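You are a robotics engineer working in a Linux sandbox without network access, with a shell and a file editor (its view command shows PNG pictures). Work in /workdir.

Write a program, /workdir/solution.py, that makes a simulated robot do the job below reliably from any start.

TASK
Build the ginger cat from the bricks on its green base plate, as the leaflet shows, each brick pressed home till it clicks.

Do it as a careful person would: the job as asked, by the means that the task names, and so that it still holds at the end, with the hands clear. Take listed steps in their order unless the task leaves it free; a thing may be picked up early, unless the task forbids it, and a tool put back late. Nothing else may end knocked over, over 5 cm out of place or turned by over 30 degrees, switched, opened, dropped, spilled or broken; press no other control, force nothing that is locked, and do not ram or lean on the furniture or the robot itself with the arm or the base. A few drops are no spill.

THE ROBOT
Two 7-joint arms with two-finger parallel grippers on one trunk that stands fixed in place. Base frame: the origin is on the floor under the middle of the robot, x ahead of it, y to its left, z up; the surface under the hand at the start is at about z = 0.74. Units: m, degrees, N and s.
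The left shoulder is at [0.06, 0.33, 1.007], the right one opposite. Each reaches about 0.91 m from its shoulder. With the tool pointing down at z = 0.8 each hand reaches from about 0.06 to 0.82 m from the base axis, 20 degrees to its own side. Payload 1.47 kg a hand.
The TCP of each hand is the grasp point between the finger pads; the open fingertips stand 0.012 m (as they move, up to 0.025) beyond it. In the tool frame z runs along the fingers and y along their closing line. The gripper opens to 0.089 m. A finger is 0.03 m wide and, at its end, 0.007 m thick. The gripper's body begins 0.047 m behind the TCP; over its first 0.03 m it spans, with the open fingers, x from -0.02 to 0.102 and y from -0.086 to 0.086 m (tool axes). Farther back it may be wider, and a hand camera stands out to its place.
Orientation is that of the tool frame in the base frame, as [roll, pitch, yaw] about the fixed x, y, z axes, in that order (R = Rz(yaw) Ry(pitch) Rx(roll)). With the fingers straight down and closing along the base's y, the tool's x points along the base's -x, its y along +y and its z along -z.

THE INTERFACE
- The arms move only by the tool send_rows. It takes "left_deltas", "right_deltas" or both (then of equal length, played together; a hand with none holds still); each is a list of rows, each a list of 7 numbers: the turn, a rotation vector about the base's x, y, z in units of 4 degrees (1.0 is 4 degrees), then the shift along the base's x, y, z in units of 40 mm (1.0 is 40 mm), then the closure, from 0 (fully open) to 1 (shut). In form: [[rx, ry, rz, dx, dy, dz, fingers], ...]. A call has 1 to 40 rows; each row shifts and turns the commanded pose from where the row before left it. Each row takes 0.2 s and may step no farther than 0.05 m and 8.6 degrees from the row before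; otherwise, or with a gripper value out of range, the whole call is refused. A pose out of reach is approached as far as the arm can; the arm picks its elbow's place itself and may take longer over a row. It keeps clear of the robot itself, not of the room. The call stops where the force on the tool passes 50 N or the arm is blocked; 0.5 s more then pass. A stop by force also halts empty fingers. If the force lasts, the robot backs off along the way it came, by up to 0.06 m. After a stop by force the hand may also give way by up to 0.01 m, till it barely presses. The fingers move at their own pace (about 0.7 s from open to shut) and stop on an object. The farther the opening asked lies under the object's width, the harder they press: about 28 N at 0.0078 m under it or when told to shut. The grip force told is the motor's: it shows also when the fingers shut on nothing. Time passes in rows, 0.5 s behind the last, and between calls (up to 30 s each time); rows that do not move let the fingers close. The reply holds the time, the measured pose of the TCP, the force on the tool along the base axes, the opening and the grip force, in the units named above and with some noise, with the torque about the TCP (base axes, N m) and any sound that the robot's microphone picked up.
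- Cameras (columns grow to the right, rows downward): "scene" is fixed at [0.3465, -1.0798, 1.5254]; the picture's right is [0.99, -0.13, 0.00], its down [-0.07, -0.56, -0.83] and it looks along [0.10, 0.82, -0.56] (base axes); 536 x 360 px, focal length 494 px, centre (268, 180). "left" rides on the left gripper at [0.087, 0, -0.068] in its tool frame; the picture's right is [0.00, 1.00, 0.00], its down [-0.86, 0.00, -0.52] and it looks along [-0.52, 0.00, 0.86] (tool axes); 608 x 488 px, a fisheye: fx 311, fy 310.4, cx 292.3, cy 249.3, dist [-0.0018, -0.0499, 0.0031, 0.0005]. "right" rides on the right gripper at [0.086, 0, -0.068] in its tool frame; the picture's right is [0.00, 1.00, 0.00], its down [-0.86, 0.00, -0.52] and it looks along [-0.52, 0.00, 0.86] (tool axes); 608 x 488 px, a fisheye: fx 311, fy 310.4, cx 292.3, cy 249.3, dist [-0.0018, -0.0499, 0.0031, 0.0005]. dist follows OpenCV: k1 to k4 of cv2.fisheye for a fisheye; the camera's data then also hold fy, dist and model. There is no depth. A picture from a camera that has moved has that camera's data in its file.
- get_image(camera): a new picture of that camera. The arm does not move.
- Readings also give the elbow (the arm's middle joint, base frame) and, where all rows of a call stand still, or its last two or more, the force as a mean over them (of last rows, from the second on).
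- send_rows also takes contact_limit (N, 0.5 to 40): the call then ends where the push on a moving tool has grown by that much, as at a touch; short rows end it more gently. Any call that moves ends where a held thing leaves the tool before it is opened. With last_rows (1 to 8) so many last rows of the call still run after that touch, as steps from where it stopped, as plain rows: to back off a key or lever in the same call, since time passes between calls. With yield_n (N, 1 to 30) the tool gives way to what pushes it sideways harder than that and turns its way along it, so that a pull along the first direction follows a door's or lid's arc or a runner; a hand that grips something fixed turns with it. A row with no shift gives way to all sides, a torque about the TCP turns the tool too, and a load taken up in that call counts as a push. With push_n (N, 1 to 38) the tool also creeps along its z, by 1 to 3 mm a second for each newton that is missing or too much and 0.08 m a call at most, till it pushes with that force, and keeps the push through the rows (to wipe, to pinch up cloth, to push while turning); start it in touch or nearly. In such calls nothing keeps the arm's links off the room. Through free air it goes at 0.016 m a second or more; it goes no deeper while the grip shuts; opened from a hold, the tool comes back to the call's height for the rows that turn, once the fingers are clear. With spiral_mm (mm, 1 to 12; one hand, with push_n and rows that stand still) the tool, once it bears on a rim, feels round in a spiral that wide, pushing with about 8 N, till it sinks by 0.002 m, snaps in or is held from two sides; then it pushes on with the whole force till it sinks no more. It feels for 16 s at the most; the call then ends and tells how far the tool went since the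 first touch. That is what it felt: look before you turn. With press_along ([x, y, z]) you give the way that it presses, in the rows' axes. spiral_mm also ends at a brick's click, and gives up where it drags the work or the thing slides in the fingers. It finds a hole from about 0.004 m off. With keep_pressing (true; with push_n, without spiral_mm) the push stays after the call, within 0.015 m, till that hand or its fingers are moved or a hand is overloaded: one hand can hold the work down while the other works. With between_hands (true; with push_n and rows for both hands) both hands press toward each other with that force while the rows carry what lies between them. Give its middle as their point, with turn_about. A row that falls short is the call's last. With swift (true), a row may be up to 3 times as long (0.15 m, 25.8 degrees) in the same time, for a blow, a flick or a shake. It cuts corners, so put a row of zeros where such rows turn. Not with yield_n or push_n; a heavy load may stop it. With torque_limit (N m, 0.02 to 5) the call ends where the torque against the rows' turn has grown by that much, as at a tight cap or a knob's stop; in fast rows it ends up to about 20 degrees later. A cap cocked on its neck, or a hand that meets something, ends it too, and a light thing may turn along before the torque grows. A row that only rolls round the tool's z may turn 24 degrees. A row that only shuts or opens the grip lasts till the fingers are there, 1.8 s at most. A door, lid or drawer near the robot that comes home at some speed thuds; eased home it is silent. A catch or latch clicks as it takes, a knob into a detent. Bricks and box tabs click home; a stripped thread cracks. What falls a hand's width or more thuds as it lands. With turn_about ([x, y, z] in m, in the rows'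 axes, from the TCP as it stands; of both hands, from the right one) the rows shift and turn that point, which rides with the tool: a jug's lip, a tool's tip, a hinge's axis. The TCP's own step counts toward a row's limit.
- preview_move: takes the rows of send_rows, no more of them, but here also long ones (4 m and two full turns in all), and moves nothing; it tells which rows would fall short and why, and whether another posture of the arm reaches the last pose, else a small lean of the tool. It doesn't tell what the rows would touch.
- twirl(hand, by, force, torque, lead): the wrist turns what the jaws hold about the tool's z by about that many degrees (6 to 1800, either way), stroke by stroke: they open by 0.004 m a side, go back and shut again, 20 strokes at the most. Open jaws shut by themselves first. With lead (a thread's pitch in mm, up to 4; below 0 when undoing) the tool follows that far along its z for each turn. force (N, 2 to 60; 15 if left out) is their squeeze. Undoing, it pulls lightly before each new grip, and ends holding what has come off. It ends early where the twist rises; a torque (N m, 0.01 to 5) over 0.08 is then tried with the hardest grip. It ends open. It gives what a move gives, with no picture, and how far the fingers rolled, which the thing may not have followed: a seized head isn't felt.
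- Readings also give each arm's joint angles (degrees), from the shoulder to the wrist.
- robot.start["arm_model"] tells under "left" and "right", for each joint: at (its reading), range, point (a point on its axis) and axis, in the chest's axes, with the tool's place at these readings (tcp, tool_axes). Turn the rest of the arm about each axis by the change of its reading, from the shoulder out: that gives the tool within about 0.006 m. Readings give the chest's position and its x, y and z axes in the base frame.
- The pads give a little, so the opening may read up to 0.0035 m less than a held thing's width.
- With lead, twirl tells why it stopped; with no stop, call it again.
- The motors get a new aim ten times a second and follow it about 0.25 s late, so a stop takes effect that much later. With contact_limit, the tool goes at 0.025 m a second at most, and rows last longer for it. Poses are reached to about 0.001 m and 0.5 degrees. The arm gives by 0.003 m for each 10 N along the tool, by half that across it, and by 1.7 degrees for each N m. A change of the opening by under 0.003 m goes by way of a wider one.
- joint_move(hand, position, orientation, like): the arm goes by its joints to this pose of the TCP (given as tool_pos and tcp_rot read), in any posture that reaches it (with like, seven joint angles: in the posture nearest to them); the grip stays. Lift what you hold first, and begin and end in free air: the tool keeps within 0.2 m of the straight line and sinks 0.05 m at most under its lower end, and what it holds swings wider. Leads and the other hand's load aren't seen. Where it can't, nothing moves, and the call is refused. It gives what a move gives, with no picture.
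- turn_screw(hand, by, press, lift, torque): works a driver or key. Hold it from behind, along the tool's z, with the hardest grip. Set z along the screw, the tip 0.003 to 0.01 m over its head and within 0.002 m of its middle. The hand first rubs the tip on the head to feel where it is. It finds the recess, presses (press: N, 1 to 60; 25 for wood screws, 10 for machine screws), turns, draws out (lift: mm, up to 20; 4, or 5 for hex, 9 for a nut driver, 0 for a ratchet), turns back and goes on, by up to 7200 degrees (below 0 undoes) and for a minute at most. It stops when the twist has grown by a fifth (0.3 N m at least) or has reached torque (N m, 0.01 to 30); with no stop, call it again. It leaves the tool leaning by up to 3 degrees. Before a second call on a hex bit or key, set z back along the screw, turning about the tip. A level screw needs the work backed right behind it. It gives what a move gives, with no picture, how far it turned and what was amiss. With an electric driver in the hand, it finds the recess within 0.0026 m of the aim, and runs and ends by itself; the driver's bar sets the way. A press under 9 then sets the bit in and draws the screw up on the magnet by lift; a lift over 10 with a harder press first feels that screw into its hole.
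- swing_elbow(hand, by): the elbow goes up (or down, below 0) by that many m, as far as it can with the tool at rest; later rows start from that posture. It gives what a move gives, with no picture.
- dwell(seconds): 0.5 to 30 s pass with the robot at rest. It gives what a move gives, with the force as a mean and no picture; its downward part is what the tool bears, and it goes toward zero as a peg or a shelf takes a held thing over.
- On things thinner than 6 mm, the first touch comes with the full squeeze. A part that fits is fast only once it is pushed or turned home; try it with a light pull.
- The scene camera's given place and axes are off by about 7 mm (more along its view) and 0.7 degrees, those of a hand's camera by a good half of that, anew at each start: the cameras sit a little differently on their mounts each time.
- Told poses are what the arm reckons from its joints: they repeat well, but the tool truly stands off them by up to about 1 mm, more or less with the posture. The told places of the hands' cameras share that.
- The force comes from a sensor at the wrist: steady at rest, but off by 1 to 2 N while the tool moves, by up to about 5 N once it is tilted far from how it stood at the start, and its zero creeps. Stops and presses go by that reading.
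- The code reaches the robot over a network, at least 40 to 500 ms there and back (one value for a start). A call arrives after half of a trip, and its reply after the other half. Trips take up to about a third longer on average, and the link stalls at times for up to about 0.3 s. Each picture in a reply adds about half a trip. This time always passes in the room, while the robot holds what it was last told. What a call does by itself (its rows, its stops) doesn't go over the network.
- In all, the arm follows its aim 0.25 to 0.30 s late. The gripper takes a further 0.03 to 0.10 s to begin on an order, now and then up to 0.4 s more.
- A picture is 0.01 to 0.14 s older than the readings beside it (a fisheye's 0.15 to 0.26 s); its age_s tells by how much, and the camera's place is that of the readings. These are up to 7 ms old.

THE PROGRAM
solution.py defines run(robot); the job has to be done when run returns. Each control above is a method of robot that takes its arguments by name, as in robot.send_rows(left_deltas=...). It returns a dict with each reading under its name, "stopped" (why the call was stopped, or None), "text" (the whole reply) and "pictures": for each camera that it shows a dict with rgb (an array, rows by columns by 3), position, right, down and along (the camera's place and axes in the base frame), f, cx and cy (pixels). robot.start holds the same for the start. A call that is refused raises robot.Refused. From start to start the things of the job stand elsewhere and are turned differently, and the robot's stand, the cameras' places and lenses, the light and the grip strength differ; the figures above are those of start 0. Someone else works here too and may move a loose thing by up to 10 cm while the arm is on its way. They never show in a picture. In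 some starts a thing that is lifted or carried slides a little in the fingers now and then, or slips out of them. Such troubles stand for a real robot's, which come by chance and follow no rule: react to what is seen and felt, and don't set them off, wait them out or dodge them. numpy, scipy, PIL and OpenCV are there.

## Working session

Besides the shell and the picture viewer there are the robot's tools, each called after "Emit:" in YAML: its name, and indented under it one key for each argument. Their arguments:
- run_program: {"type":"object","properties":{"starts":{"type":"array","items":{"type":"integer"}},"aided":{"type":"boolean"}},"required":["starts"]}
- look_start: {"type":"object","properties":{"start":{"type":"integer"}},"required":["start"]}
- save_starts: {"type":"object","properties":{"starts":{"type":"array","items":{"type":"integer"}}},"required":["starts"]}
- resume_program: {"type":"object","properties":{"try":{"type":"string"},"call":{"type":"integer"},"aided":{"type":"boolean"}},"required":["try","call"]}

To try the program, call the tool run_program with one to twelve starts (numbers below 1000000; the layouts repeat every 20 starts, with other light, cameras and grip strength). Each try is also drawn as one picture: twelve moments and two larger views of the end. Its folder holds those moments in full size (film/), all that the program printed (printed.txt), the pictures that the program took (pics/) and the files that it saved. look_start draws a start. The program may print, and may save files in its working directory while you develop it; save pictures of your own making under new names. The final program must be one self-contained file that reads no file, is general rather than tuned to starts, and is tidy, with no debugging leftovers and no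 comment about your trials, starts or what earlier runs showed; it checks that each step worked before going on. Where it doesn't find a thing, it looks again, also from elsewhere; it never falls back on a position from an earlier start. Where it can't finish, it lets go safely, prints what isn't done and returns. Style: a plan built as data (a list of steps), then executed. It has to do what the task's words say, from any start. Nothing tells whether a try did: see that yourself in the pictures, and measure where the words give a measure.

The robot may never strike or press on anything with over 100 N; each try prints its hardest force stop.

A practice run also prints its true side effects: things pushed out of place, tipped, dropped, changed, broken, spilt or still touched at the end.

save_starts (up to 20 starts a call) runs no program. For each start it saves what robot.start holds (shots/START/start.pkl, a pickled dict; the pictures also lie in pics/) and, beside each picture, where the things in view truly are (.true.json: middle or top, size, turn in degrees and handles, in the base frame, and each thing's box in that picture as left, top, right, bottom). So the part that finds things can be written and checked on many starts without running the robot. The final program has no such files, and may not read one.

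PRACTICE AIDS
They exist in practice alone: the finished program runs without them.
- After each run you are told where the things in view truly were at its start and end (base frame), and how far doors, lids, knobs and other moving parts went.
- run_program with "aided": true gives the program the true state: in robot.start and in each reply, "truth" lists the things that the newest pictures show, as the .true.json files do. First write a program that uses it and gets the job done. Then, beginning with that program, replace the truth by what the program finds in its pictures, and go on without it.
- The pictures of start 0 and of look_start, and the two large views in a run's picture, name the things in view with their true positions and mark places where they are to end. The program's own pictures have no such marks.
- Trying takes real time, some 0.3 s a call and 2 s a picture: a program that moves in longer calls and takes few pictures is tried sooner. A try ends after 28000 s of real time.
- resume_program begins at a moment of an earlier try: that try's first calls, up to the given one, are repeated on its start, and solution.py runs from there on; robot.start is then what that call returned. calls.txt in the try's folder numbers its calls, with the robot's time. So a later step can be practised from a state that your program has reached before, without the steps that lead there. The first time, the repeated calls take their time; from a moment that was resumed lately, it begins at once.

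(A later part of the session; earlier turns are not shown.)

View /workdir/m.png

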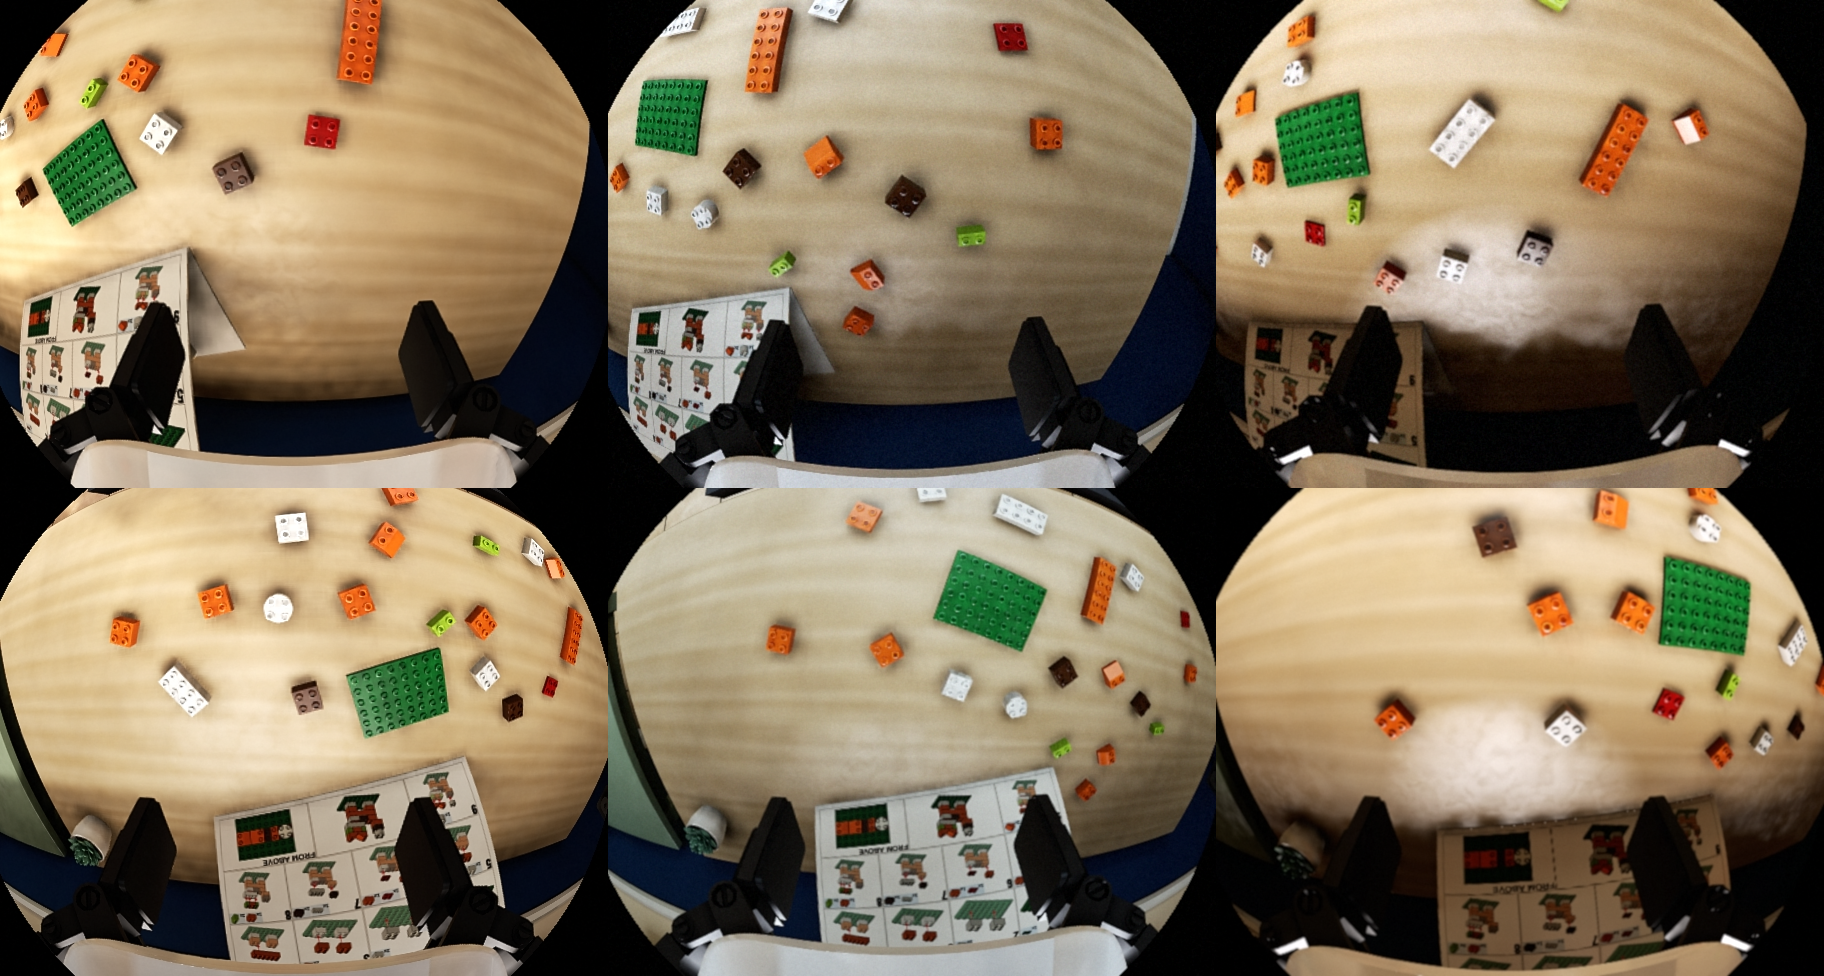

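View /workdir/m2.png

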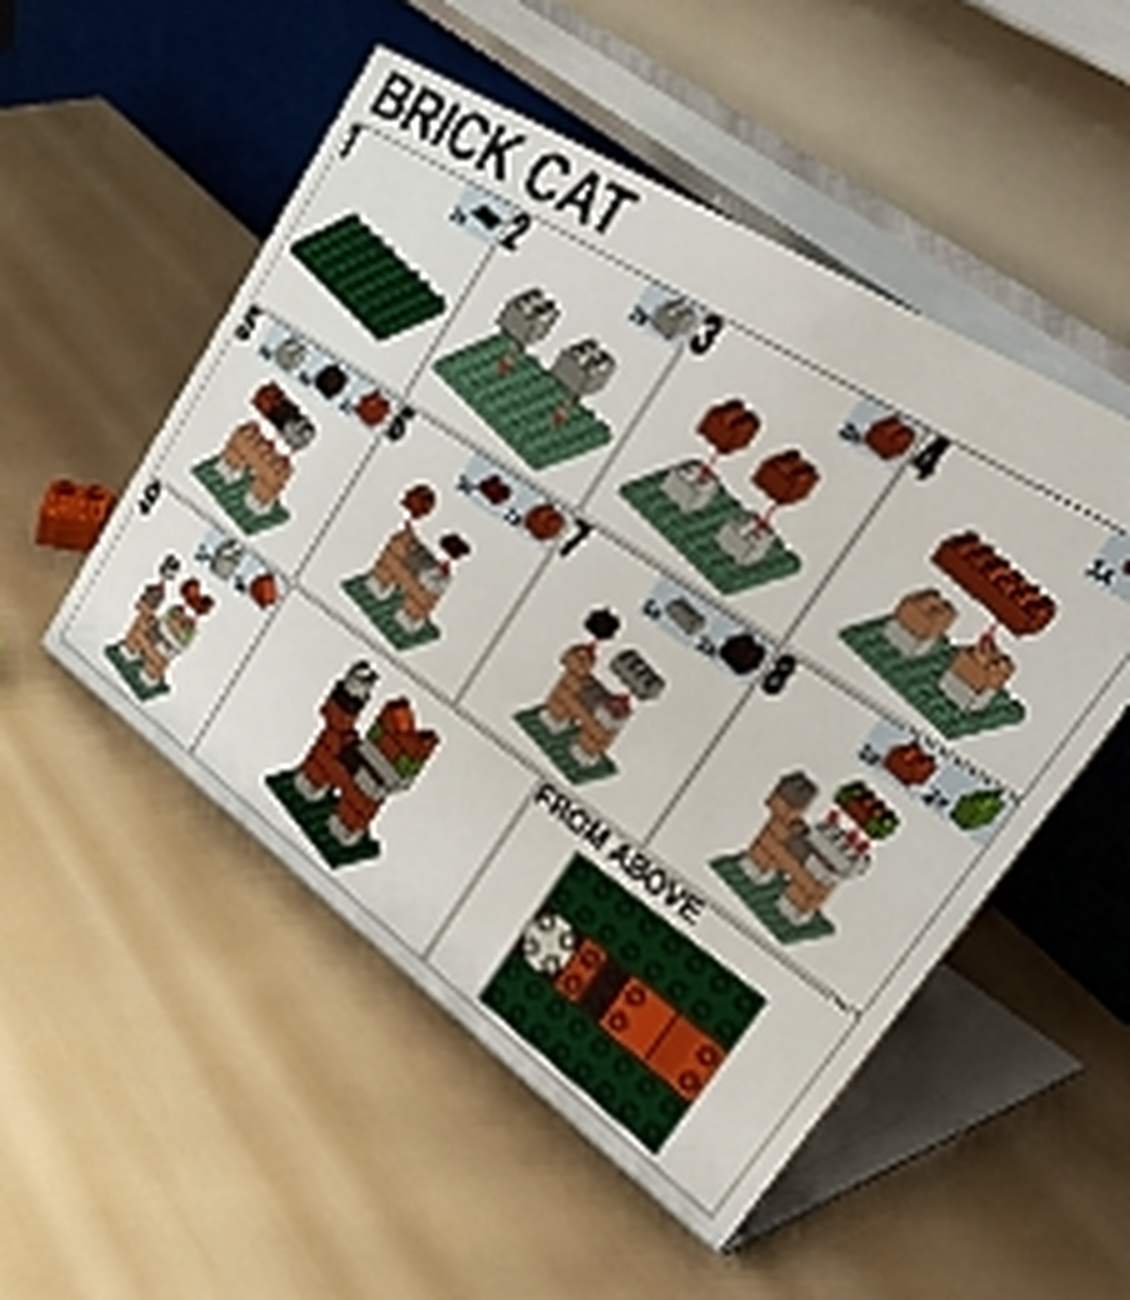

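```bash
cd /workdir; mkdir -p dev; cat > dev/geo.py <<'E'
import numpy as np, cv2, pickle, json
def rays(p, uv):
    uv=np.asarray(uv,float).reshape(-1,2)
    x=(uv[:,0]-p['cx'])/p['f']; y=(uv[:,1]-p['cy'])/p.get('fy',p['f'])
    if p.get('model')=='fisheye':
        td=np.hypot(x,y); t=td.copy(); k=p['dist']
        for _ in range(10):
            t2=t*t
            f=t*(1+k[0]*t2+k[1]*t2**2+k[2]*t2**3+k[3]*t2**4)-td
            d=1+3*k[0]*t2+5*k[1]*t2**2+7*k[2]*t2**3+9*k[3]*t2**4
            t-=f/d
        s=np.sin(t)/np.maximum(td,1e-9)
        c=np.stack([x*s,y*s,np.cos(t)],1)
    else:
        c=np.stack([x,y,np.ones_like(x)],1); c/=np.linalg.norm(c,axis=1)[:,None]
    R=np.array([p['right'],p['down'],p['along']])
    return c@R
def onz(p,uv,z):
    r=rays(p,uv); o=np.array(p['position'])
    return o+r*((z-o[2])/r[:,2])[:,None]
def proj(p,X):
    X=np.asarray(X,float).reshape(-1,3)
    R=np.array([p['right'],p['down'],p['along']])
    c=(X-np.array(p['position']))@R.T
    if p.get('model')=='fisheye':
        r=np.hypot(c[:,0],c[:,1]); t=np.arctan2(r,c[:,2]); k=p['dist']; t2=t*t
        s=t*(1+k[0]*t2+k[1]*t2**2+k[2]*t2**3+k[3]*t2**4)/np.maximum(r,1e-9)
    else: s=1/c[:,2]
    return np.stack([p['cx']+p['f']*c[:,0]*s,p['cy']+p.get('fy',p['f'])*c[:,1]*s],1)
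E
cd dev; python3 -c "
from geo import *
s=pickle.load(open('../shots/8/start.pkl','rb'))
p=s['pictures']['scene']
B=onz(p,[(318.4,159),(455,280)],0.74);print(B,np.linalg.norm(B[0]-B[1]))
print(onz(s['pictures']['right'],[(1054-608,768-488),(817-608,806-488)],0.74))
e=(B[1]-B[0]);e/=np.linalg.norm(e)
r=rays(p,[(385.6,39)])[0];o=p['position']
t=(B[0]-o)@e/(r@e);T=o+t*r;print(T,T-B[0],np.linalg.norm(T-B[0]))
"
```

```text
[[ 0.61633587  0.06839623  0.74      ]
 [ 0.70016857 -0.34029845  0.74      ]] 0.4172040978413654
[[ 0.63738075  0.08481234  0.74      ]
 [ 0.71807342 -0.32848947  0.74      ]]
[0.7652495  0.09894185 0.99862426] [0.14891362 0.03054562 0.25862426] 0.29999135228212465
```

```bash
cd /workdir; cat > solution.py <<'E'
import numpy as np, time, pickle
from scipy.spatial.transform import Rotation as Ro
def run(robot):
    st={'r':robot.start}
    print([m for m in dir(robot) if not m.startswith('_')])
    def pose(h):
        r=st['r']; return np.array(r[h+'_tool_pos']),Ro.from_euler('xyz',r[h+'_tcp_rot'],degrees=True)
    def goto(h,p,R,g=0):
        p0,R0=pose(h)
        d=np.array(p)-p0; w=np.degrees((R*R0.inv()).as_rotvec())
        n=int(max(1,np.ceil(np.linalg.norm(d)/0.03),np.ceil(np.linalg.norm(w)/7)))
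        rows=[list(w/n/4)+list(d/n/0.04)+[g]]*n
        t=time.time()
        st['r']=r=robot.send_rows(**{h+'_deltas':rows})
        print(n,r['stopped'],np.round(pose(h)[0]-p,4),list(r.get('pictures',{})),time.time()-t, r['clock'])
        return r
    A=np.array([0.630,0.080,0.74]); ex=np.array([0.198,-0.980,0]); up=np.array([0.49,0.099,0.866]); n=np.cross(ex,up)
    print(n)
    z=-n; x=-up; y=np.cross(z,x)
    R=Ro.from_matrix(np.stack([x,y,z],1))
    first=True
    for row,v in enumerate([0.215,0.135,0.10]):
        for u in ([0.36,0.26,0.16,0.06] if row!=1 else [0.06,0.16,0.26,0.36]):
            if row==2:
                v=0.05
                Rr=Ro.from_rotvec(-ex*np.radians(30))*R
                cam=A+ex*u+up*(v+0.03)+n*0.13
            else:
                Rr=Ro.from_rotvec(-ex*np.radians(10))*R
                cam=A+ex*u+up*v+n*0.12
            p=cam-Rr.apply([0.086,0,-0.068])
            if first:
                r=goto('right',p+n*0.08,Rr); print(r['text']); print(r.keys())
                r=robot.get_image(camera='right'); print(r['text']); print(r.keys())
                first=False
            goto('right',p,Rr)
            r=robot.get_image(camera='right')
            pickle.dump(r['pictures']['right'],open(f'leaf_{row}_{u}.pkl','wb'))
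E
```

```text
(no output)
```

Emit:
run_program:
  starts: [8]
  aided: true

```text
start 8: the program ran to its end; ended at 32 s after 26 calls; force stops 0; side effects: none; picture: runs/003_start8/film.png
truly, at the start (base frame, m): green base plate middle [0.375, -0.067, 0.745], turned -108.0 degrees; white two-by-two brick middle [0.228, -0.147, 0.752], turned 99.0 degrees; white two-by-two brick middle [0.489, -0.11, 0.752], turned 70.0 degrees; orange two-by-two brick middle [0.428, 0.383, 0.752], turned 97.0 degrees; orange two-by-two brick middle [0.44, -0.201, 0.752], turned -151.0 degrees; orange two-by-six brick middle [0.333, 0.093, 0.752], turned 168.0 degrees; orange two-by-two brick middle [0.417, -0.34, 0.752], turned -18.0 degrees; brown two-by-two brick middle [0.464, 0.047, 0.752], turned 40.0 degrees; white two-by-two brick middle [0.295, 0.16, 0.752], turned 153.0 degrees; orange two-by-two brick middle [0.267, -0.224, 0.752], turned 62.0 degrees; red two-by-two building plate middle [0.325, 0.339, 0.745], turned 101.0 degrees; brown two-by-two brick middle [0.506, 0.231, 0.752], turned -125.0 degrees; white two-by-four brick middle [0.25, -0.034, 0.752], turned -106.0 degrees; light green one-by-two brick middle [0.554, 0.307, 0.752], turned -84.0 degrees; orange two-by-two brick middle [0.69, 0.165, 0.752], turned -35.0 degrees; light green one-by-two brick middle [0.593, 0.074, 0.752], turned 123.0 degrees
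truly, at the end (base frame, m): green base plate middle [0.375, -0.067, 0.745], turned -108.0 degrees; white two-by-two brick middle [0.228, -0.147, 0.752], turned 99.0 degrees; white two-by-two brick middle [0.489, -0.11, 0.752], turned 70.0 degrees; orange two-by-two brick middle [0.428, 0.383, 0.752], turned 97.0 degrees; orange two-by-two brick middle [0.44, -0.201, 0.752], turned -151.0 degrees; orange two-by-six brick middle [0.333, 0.093, 0.752], turned 168.0 degrees; orange two-by-two brick middle [0.417, -0.34, 0.752], turned -18.0 degrees; brown two-by-two brick middle [0.464, 0.047, 0.752], turned 40.0 degrees; white two-by-two brick middle [0.295, 0.16, 0.752], turned 153.0 degrees; orange two-by-two brick middle [0.267, -0.224, 0.752], turned 62.0 degrees; red two-by-two building plate middle [0.325, 0.339, 0.745], turned 101.0 degrees; brown two-by-two brick middle [0.506, 0.231, 0.752], turned -125.0 degrees; white two-by-four brick middle [0.25, -0.034, 0.752], turned -106.0 degrees; light green one-by-two brick middle [0.554, 0.307, 0.752], turned -84.0 degrees; orange two-by-two brick middle [0.69, 0.165, 0.752], turned -35.0 degrees; light green one-by-two brick middle [0.593, 0.074, 0.752], turned 123.0 degrees
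['Refused', 'start']
[-0.84868  -0.171468  0.499802]
11 None [0.0007 0.0008 0.0007] [] 2.2571046352386475 2.9
clock: 2.9
left_tool_pos: [0.4779, 0.2274, 0.9932]
left_tcp_rot: [180.0, 0.1, -180.0]
left_contact_force: [0.3, 0.3, 0.1]
left_moment: [-0.04, 0.04, 0.0]
left_opening: 0.0888
left_gripper_force: 0.0
left_joint angles: [80.6, -18.6, -60.3, 121.3, -17.3, 69.0, -152.0]
left_elbow: [0.0941, 0.4049, 1.2931]
right_tool_pos: [0.7428, -0.2637, 1.049]
right_tcp_rot: [179.8, 49.9, -168.6]
right_contact_force: [-0.2, 0.6, 0.7]
right_moment: [-0.07, 0.01, -0.05]
right_opening: 0.0888
right_gripper_force: 0.1
right_joint angles: [129.0, -27.4, -119.9, 105.9, -51.4, 13.9, -150.9]
right_elbow: [0.195, -0.424, 1.2551]
right joints allow a turn about the tool's z of: [360.0, -30.0]
chest position: [-0.0, 0.0001, 1.007]
chest axes: [[1.0, 0.0, 0.0], [0.0, 1.0, -0.0001], [0.0, 0.0001, 1.0]]
dict_keys(['stopped', 'text', 'clock', 'left_tool_pos', 'left_tcp_rot', 'left_contact_force', 'left_moment', 'left_opening', 'left_gripper_force', 'left_joint angles', 'left_elbow', 'right_tool_pos', 'right_tcp_rot', 'right_contact_force', 'right_moment', 'right_opening', 'right_gripper_force', 'right_joint angles', 'right_elbow', "right joints allow a turn about the tool's z of", 'chest position', 'chest axes', 'truth', 'pictures'])
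taken
dict_keys(['stopped', 'text', 'taken', 'truth', 'pictures'])
3 None [ 0.0002 -0.0011 -0.0005] [] 1.1338739395141602 4.9
4 None [-0.0007 -0.0003  0.0003] [] 1.4083740711212158 7.0
4 None [0.0003 0.0008 0.0001] [] 1.0684311389923096 9.2
4 None [-0.      0.     -0.0004] [] 1.6817402839660645 12.2
3 None [0.0004 0.0007 0.0007] [] 1.3761036396026611 14.9
4 None [-0.0003  0.0003 -0.0002] [] 1.406144142150879 17.2
4 None [-0.0002 -0.0006  0.0001] [] 1.137159824371338 19.4
4 None [-0.0001  0.     -0.0004] [] 1.264336109161377 21.6
3 None [ 0.0006 -0.0013 -0.0002] [] 1.4563665390014648 24.3
4 None [-0.0004  0.0012 -0.0002] [] 1.738128423690796 26.7
4 None [ 0.0002 -0.0004 -0.0004] [] 1.3205134868621826 29.1
4 None [-0.0001 -0.0004  0.0001] [] 1.5775809288024902 31.4
```

```bash
cd /workdir; ls runs/003_start8 runs/003_start8/*/; cat runs/003_start8/calls.txt | head; cd dev; cat > leaf.py <<'E'
from geo import *
import glob
A=np.array([0.630,0.080,0.74]); ex=np.array([0.198,-0.980,0]); up=np.array([0.49,0.099,0.866])
for row,v in enumerate([0.215,0.135,0.05]):
    ims=[]
    for u in [0.06,0.16,0.26,0.36]:
        p=pickle.load(open(glob.glob(f'../runs/003_start8/**/leaf_{row}_{u}.pkl',recursive=True)[0],'rb'))
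        g=np.linspace(-0.06,0.06,900)
        U,V=np.meshgrid(u+g,v-g)
        X=A+U[...,None]*ex+V[...,None]*up
        m=proj(p,X).reshape(900,900,2).astype(np.float32)
        ims.append(cv2.remap(p['rgb'],m[...,0],m[...,1],cv2.INTER_CUBIC))
    W=np.vstack([np.hstack(ims[:2]),np.hstack(ims[2:])])
    cv2.imwrite(f'leaf{row}.png',W[...,::-1])
E
python3 leaf.py
```

```text
runs/003_start8:
calls.txt
film
film.png
leaf_0_0.06.pkl
leaf_0_0.16.pkl
leaf_0_0.26.pkl
leaf_0_0.36.pkl
leaf_1_0.06.pkl
leaf_1_0.16.pkl
leaf_1_0.26.pkl
leaf_1_0.36.pkl
leaf_2_0.06.pkl
leaf_2_0.16.pkl
leaf_2_0.26.pkl
leaf_2_0.36.pkl
pics
printed.txt
solution.py

runs/003_start8/film/:
00_0s.png
01_5s.png
02_5s.png
03_12s.png
04_12s.png
05_17s.png
06_17s.png
07_24s.png
08_24s.png
09_29s.png
10_29s.png
11_32s.png

runs/003_start8/pics/:
000_left.json
000_left.png
000_right.json
000_right.png
000_scene.json
000_scene.png
002_right.json
002_right.png
004_right.json
004_right.png
007_right.json
007_right.png
009_right.json
009_right.png
012_right.json
012_right.png
014_right.json
014_right.png
017_right.json
017_right.png
019_right.json
019_right.png
021_right.json
021_right.png
024_right.json
024_right.png
026_right.json
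026_right.png
028_right.json
028_right.png
031_right.json
031_right.png
1 2.9 s send_rows
2 3.3 s get_image
3 4.9 s send_rows
4 5.2 s get_image
5 7.0 s send_rows
6 7.4 s get_image
7 9.2 s send_rows
8 9.6 s get_image
9 12.2 s send_rows
10 12.5 s get_image
```

View /workdir/dev/leaf0.png

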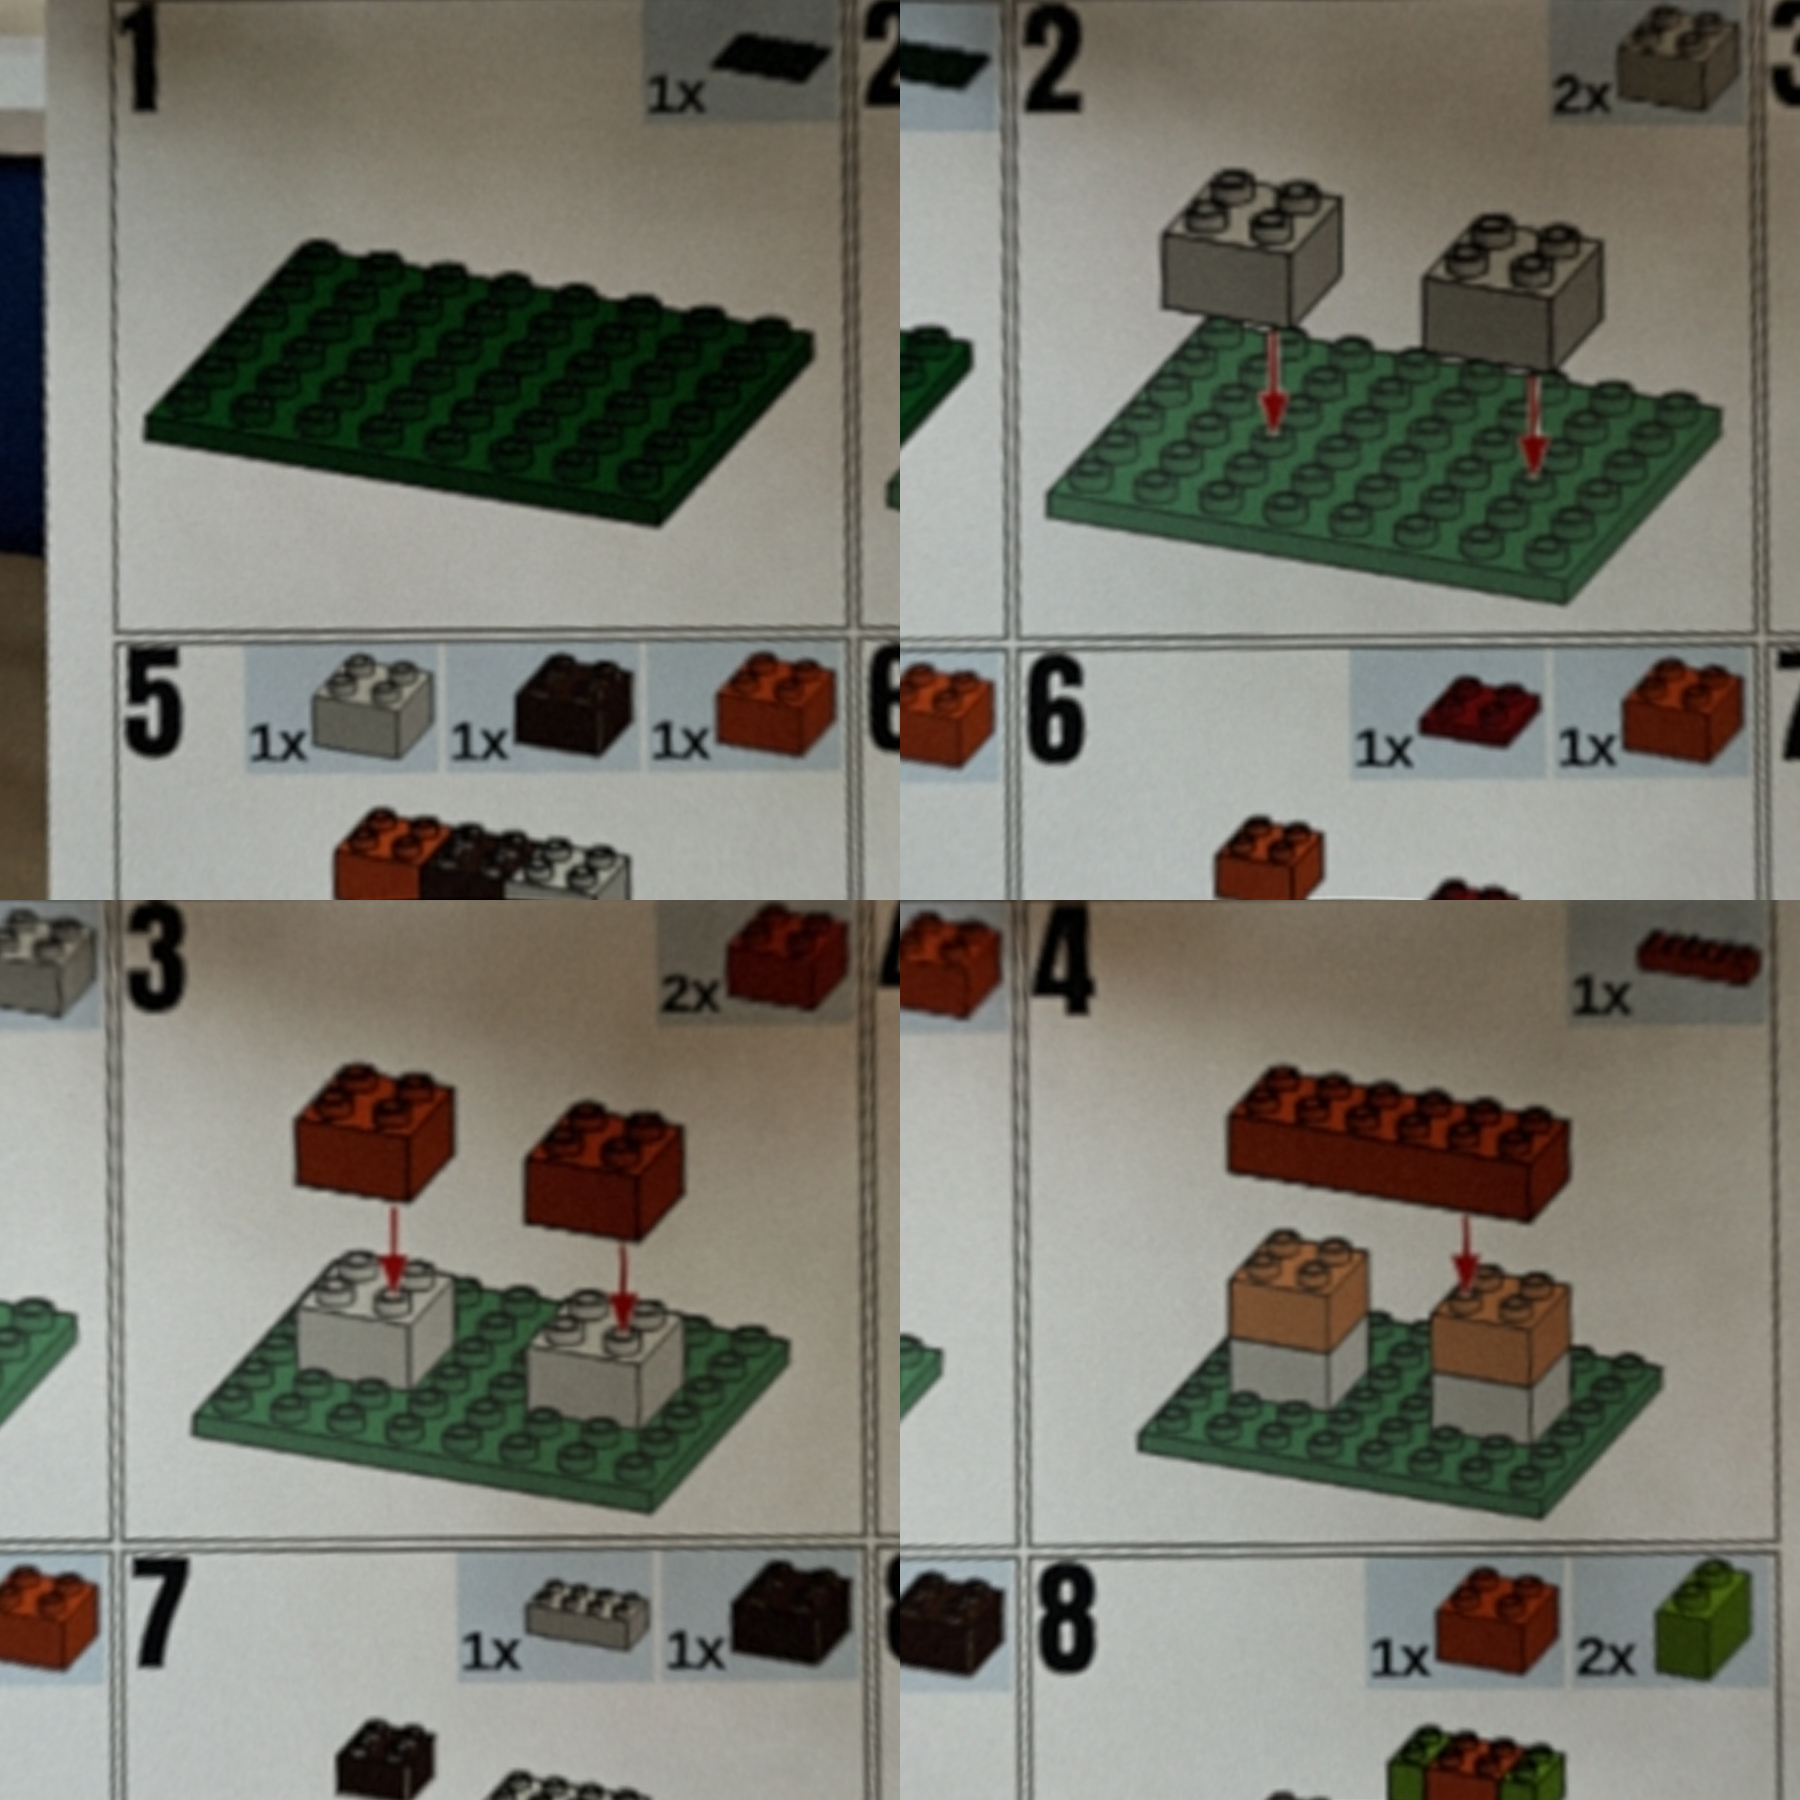

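View /workdir/dev/leaf1.png

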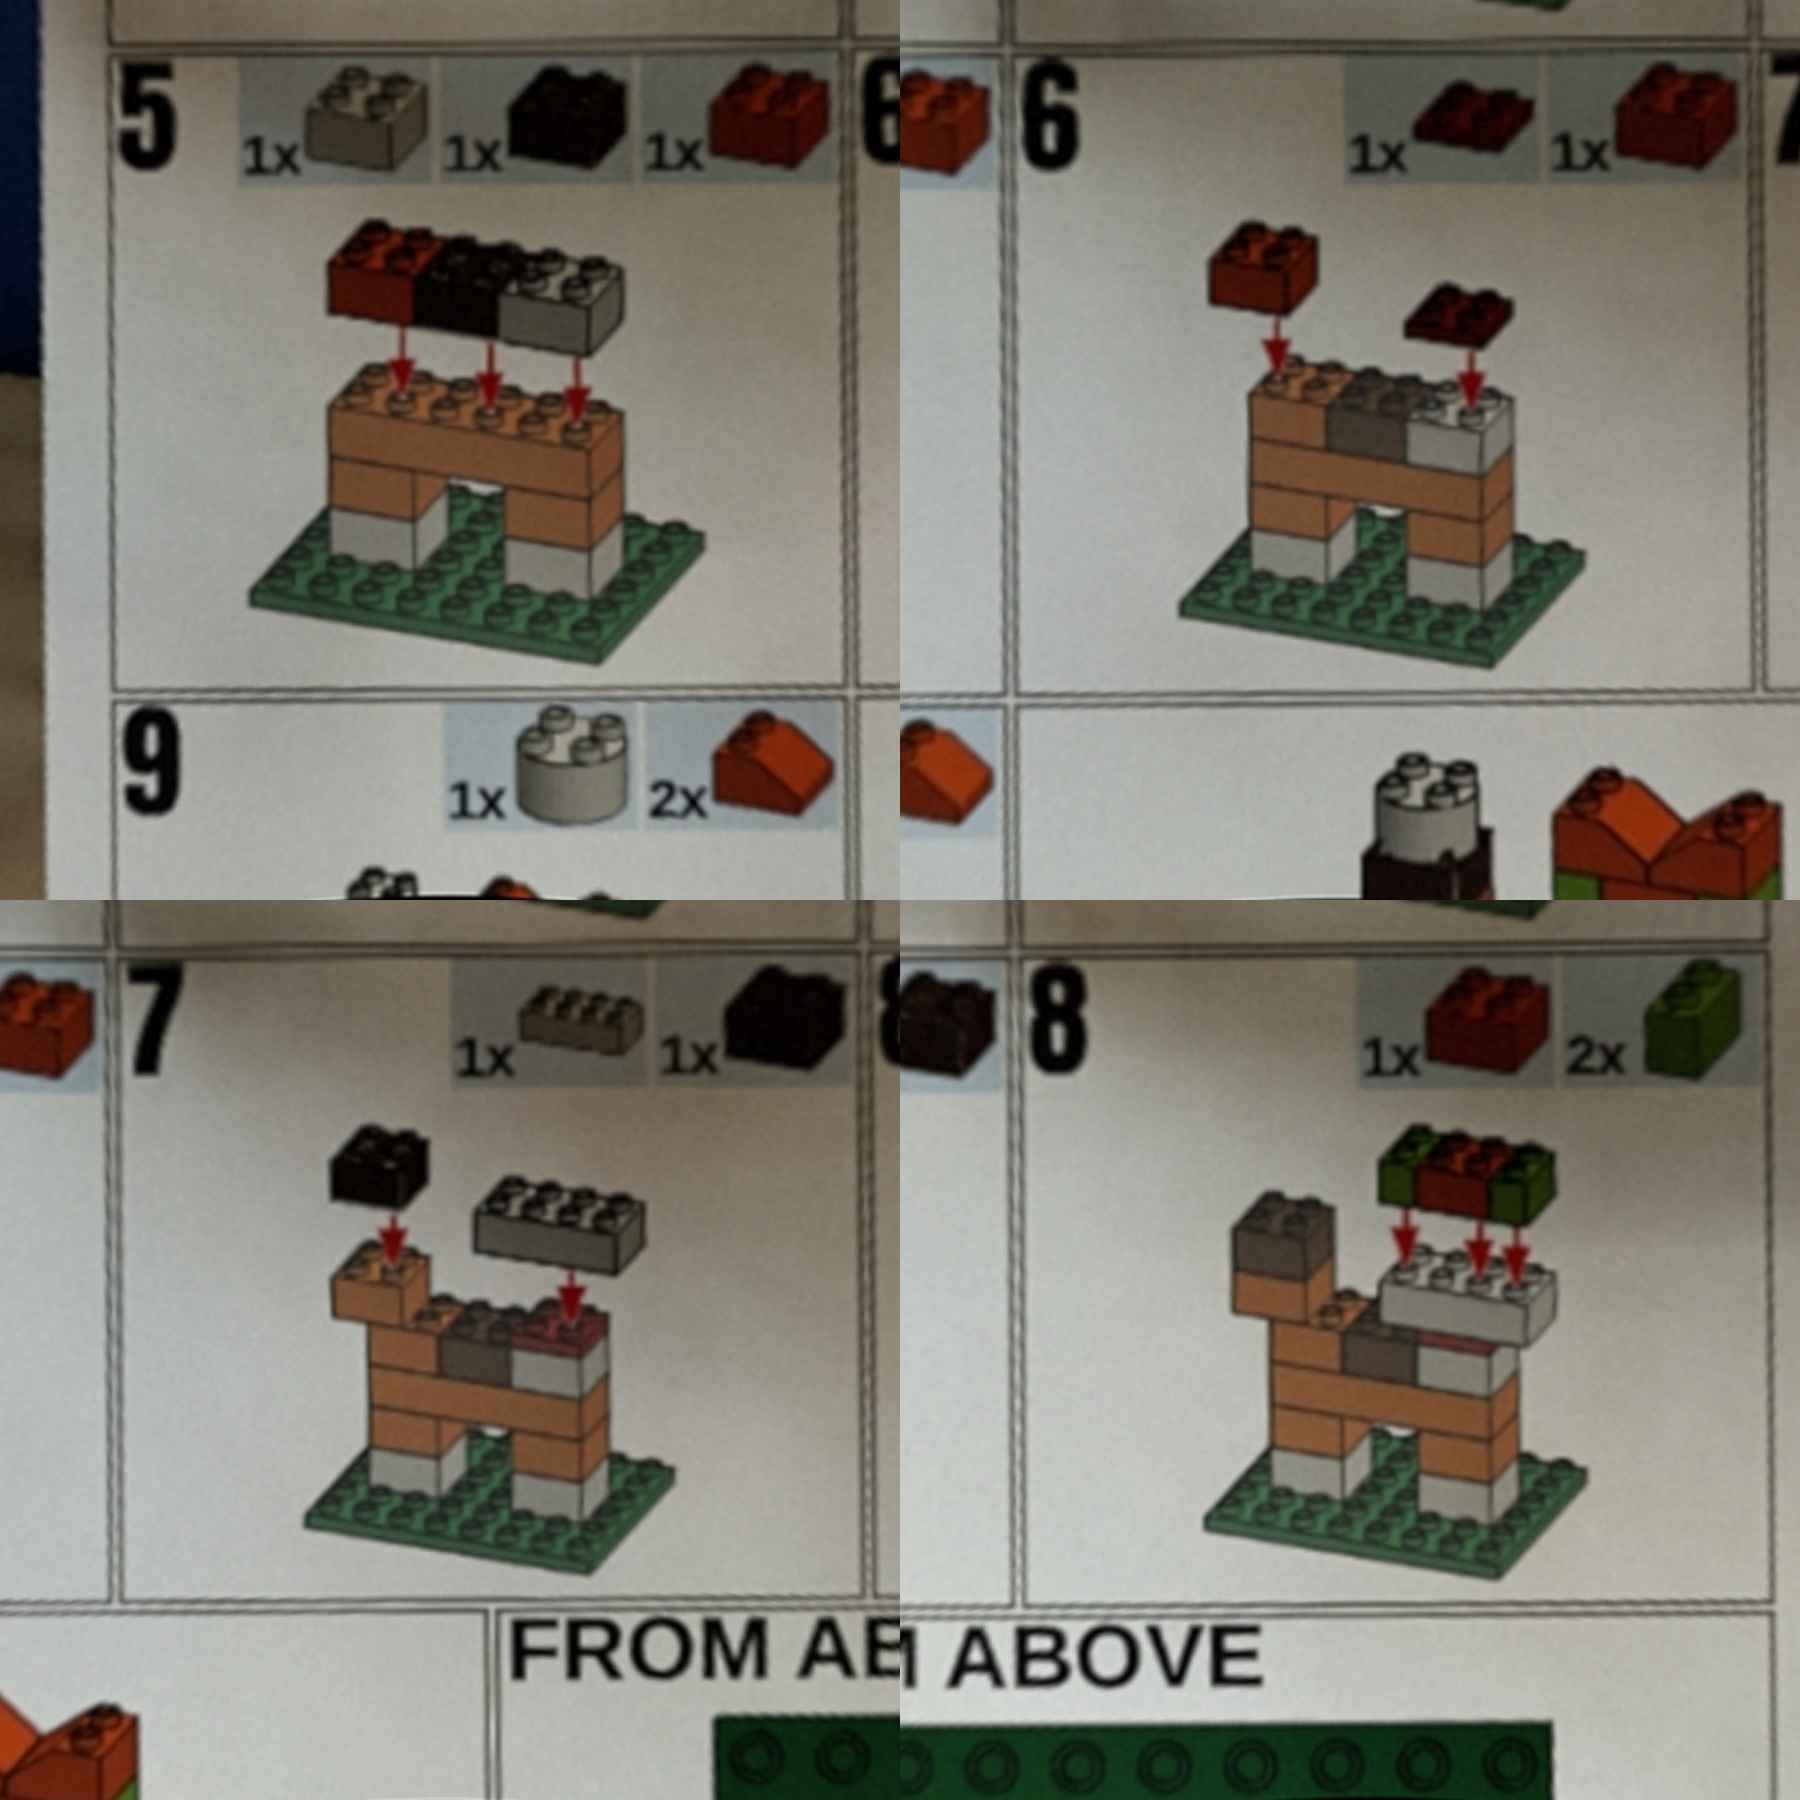

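View /workdir/dev/leaf2.png

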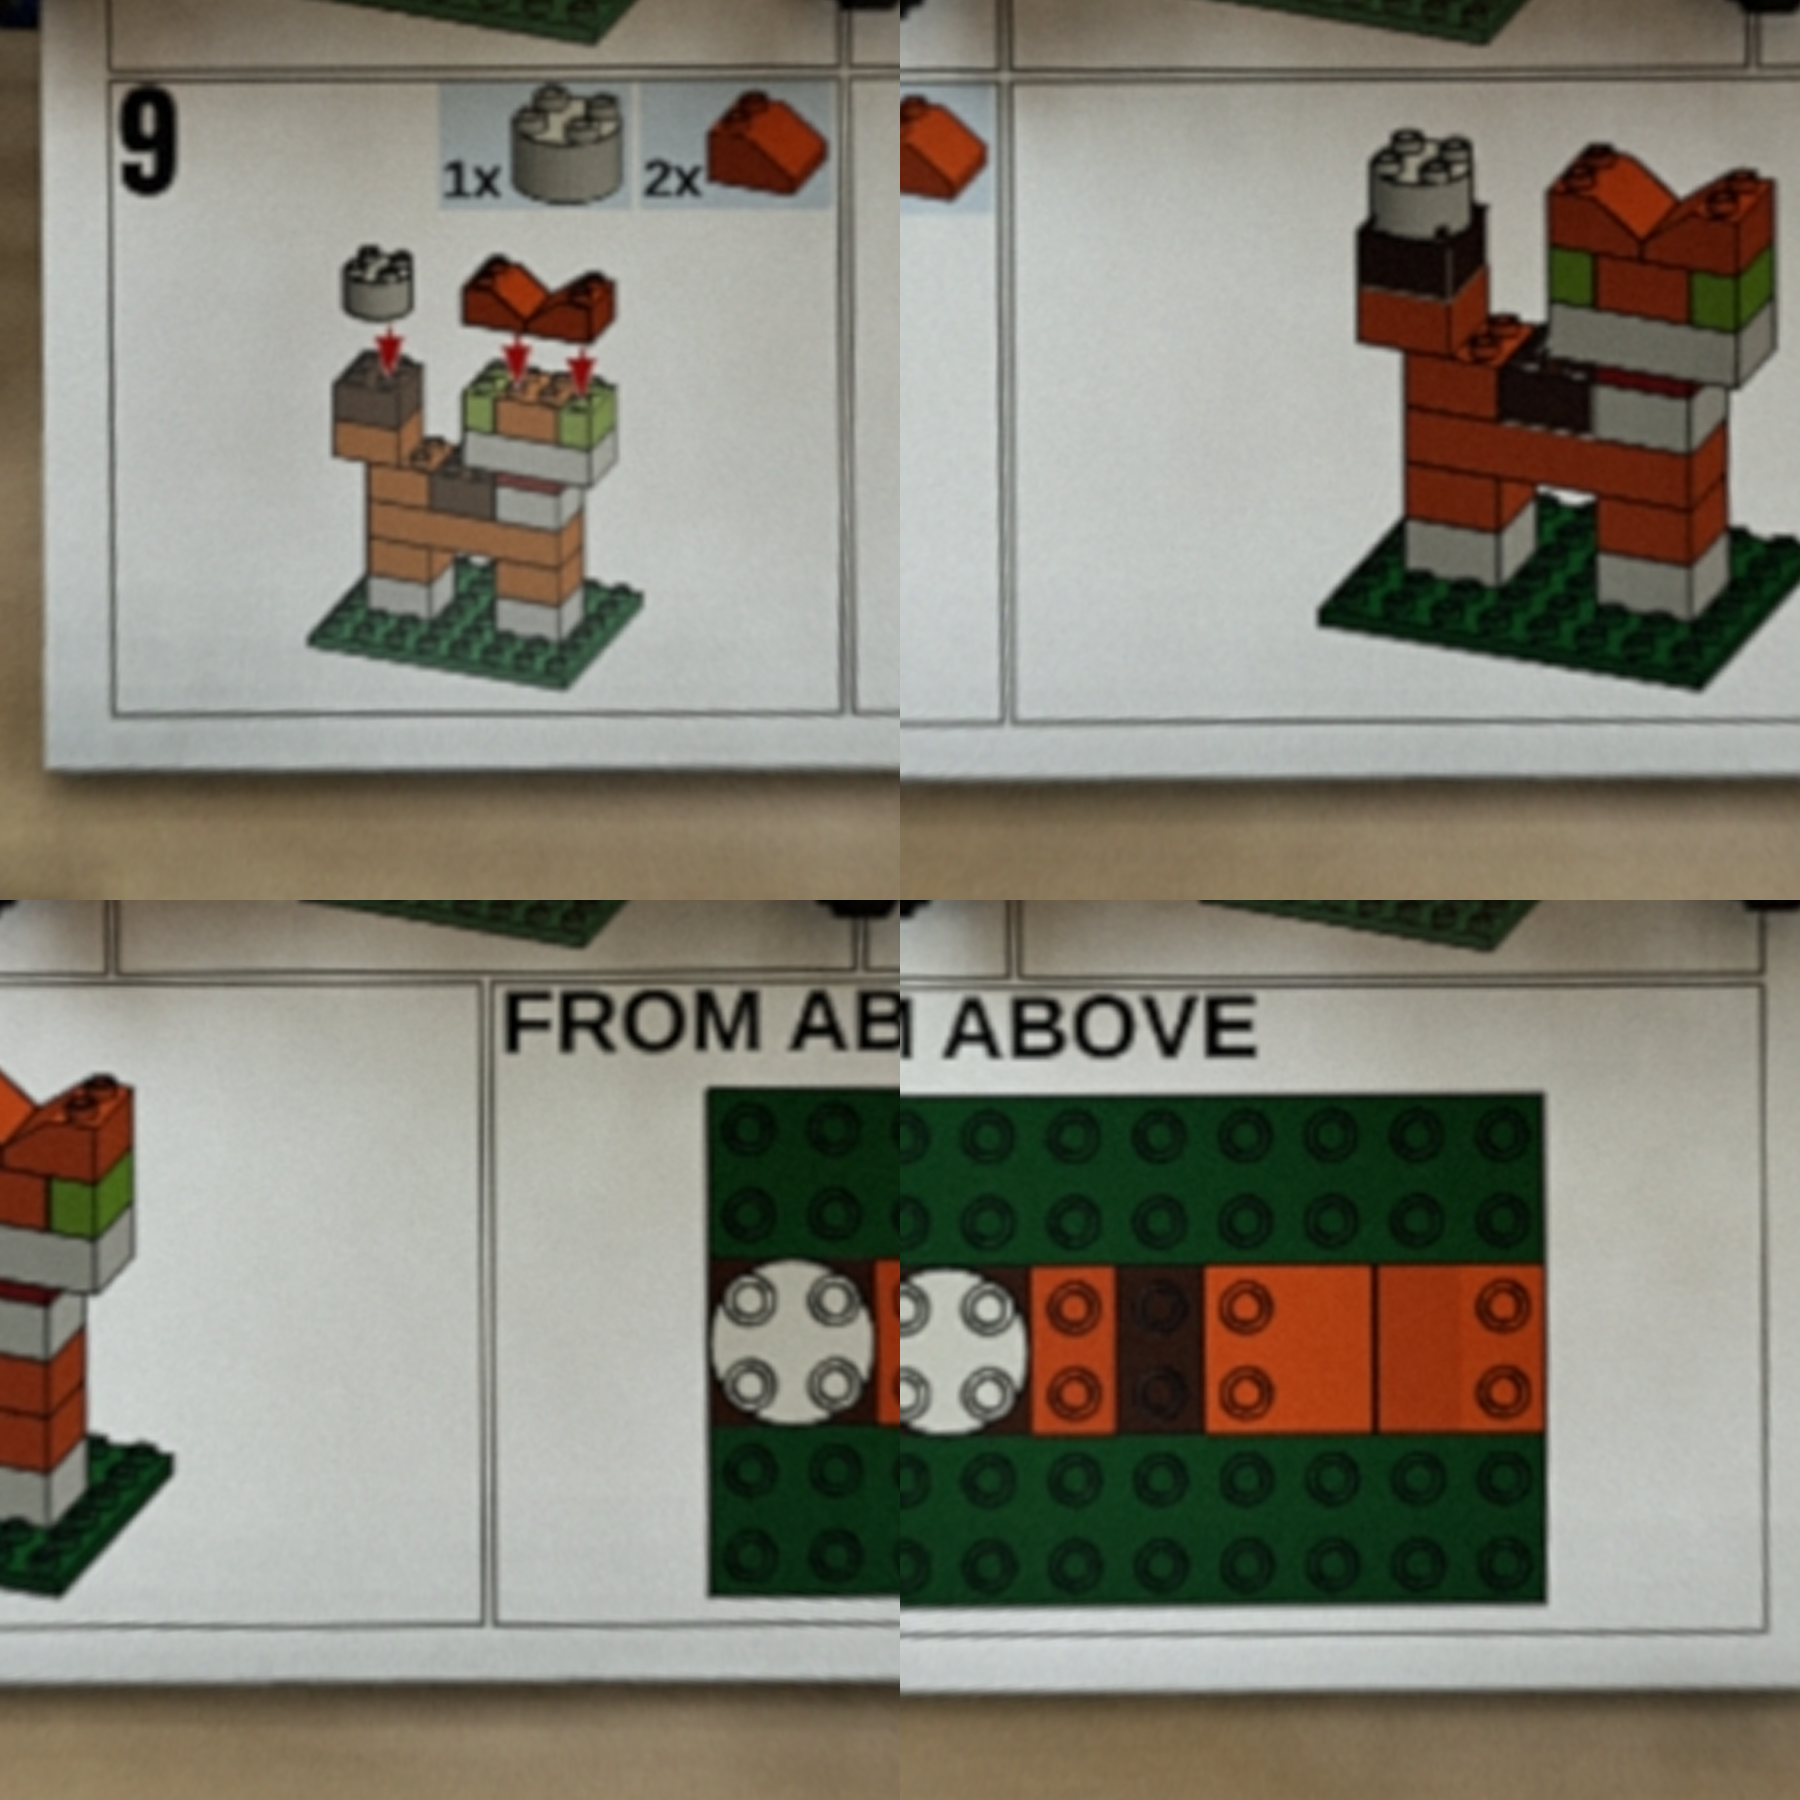

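```bash
cd /workdir
cat > solution.py <<'E'
import numpy as np, time, pickle
from scipy.spatial.transform import Rotation as Ro
def run(robot):
    st={'r':robot.start}; log=[]
    def pose(h):
        r=st['r']; return np.array(r[h+'_tool_pos']),Ro.from_euler('xyz',r[h+'_tcp_rot'],degrees=True)
    def show(tag,r,h):
        extra=[l for l in r['text'].split('\n') if not l.startswith(('left_','right_','chest','clock'))]
        print(tag,r['clock'],r['stopped'],r[h+'_tool_pos'],r[h+'_tcp_rot'],'F',r[h+'_contact_force'],r[h+'_moment'],'o',r[h+'_opening'],r[h+'_gripper_force'],extra)
    def send(h,rows,tag='',**k):
        st['r']=r=robot.send_rows(**{h+'_deltas':rows},**k); show(tag,r,h); return r
    def Rd(psi): return Ro.from_euler('xyz',[180,0,180+psi],degrees=True)
    def goto(h,p,R,g=0,step=0.03,tag='goto',**k):
        p0,R0=pose(h)
        d=np.array(p)-p0; w=np.degrees((R*R0.inv()).as_rotvec())
        n=int(max(1,np.ceil(np.linalg.norm(d)/step),np.ceil(np.linalg.norm(w)/8)))
        return send(h,[list(w/n/4)+list(d/n/0.04)+[g]]*n,tag+str(np.round(p,4)),**k)
    def pic(h,tag):
        r=robot.get_image(camera=h); log.append(dict(tag=tag,hand=h,pic=r['pictures'][h],read={k:v for k,v in st['r'].items() if k not in('pictures','truth')},truth=r.get('truth')))
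        pickle.dump(log,open('log.pkl','wb')); return r
    h='right'
    print(robot.start['truth'])
    goto('left',[0.35,0.5,1.05],Rd(45))
    goto(h,[0.55,-0.45,0.85],Rd(-60)); r=pic(h,'a'); print(r['truth'])
    for d in [0.0003,0.0003,0.0003,0.001,-0.0003,-0.0003,-0.0003,-0.001,0,0]:
        send(h,[[0,0,0,d/0.04,0,0,0]],'small %g'%d)
    for g in [0,0.3,0.45,0.64,1]:
        goto(h,[0.55,-0.45,0.775],Rd(-60),g); send(h,[[0,0,0,0,0,0,g]]*2,'g')
        pic(h,'g%g'%g)
        goto(h,[0.55,-0.45,0.745],Rd(-60),g,step=0.001,contact_limit=3)
    goto(h,[0.55,-0.45,0.86],Rd(-60),0)
    for psi,z in [(-88,0.86),(-30,0.86),(-150,0.86),(-220,0.86),(-88,0.80)]:
        goto(h,[0.454,-0.011,z],Rd(psi),0); print(st['r'][h+'_joint angles']); r=pic(h,'plate'); print([(t['name'],t['centre'],t['yaw'],t['size']) for t in r['truth']] if isinstance(r['truth'],list) else r['truth'])
E
```

```text
(no output)
```

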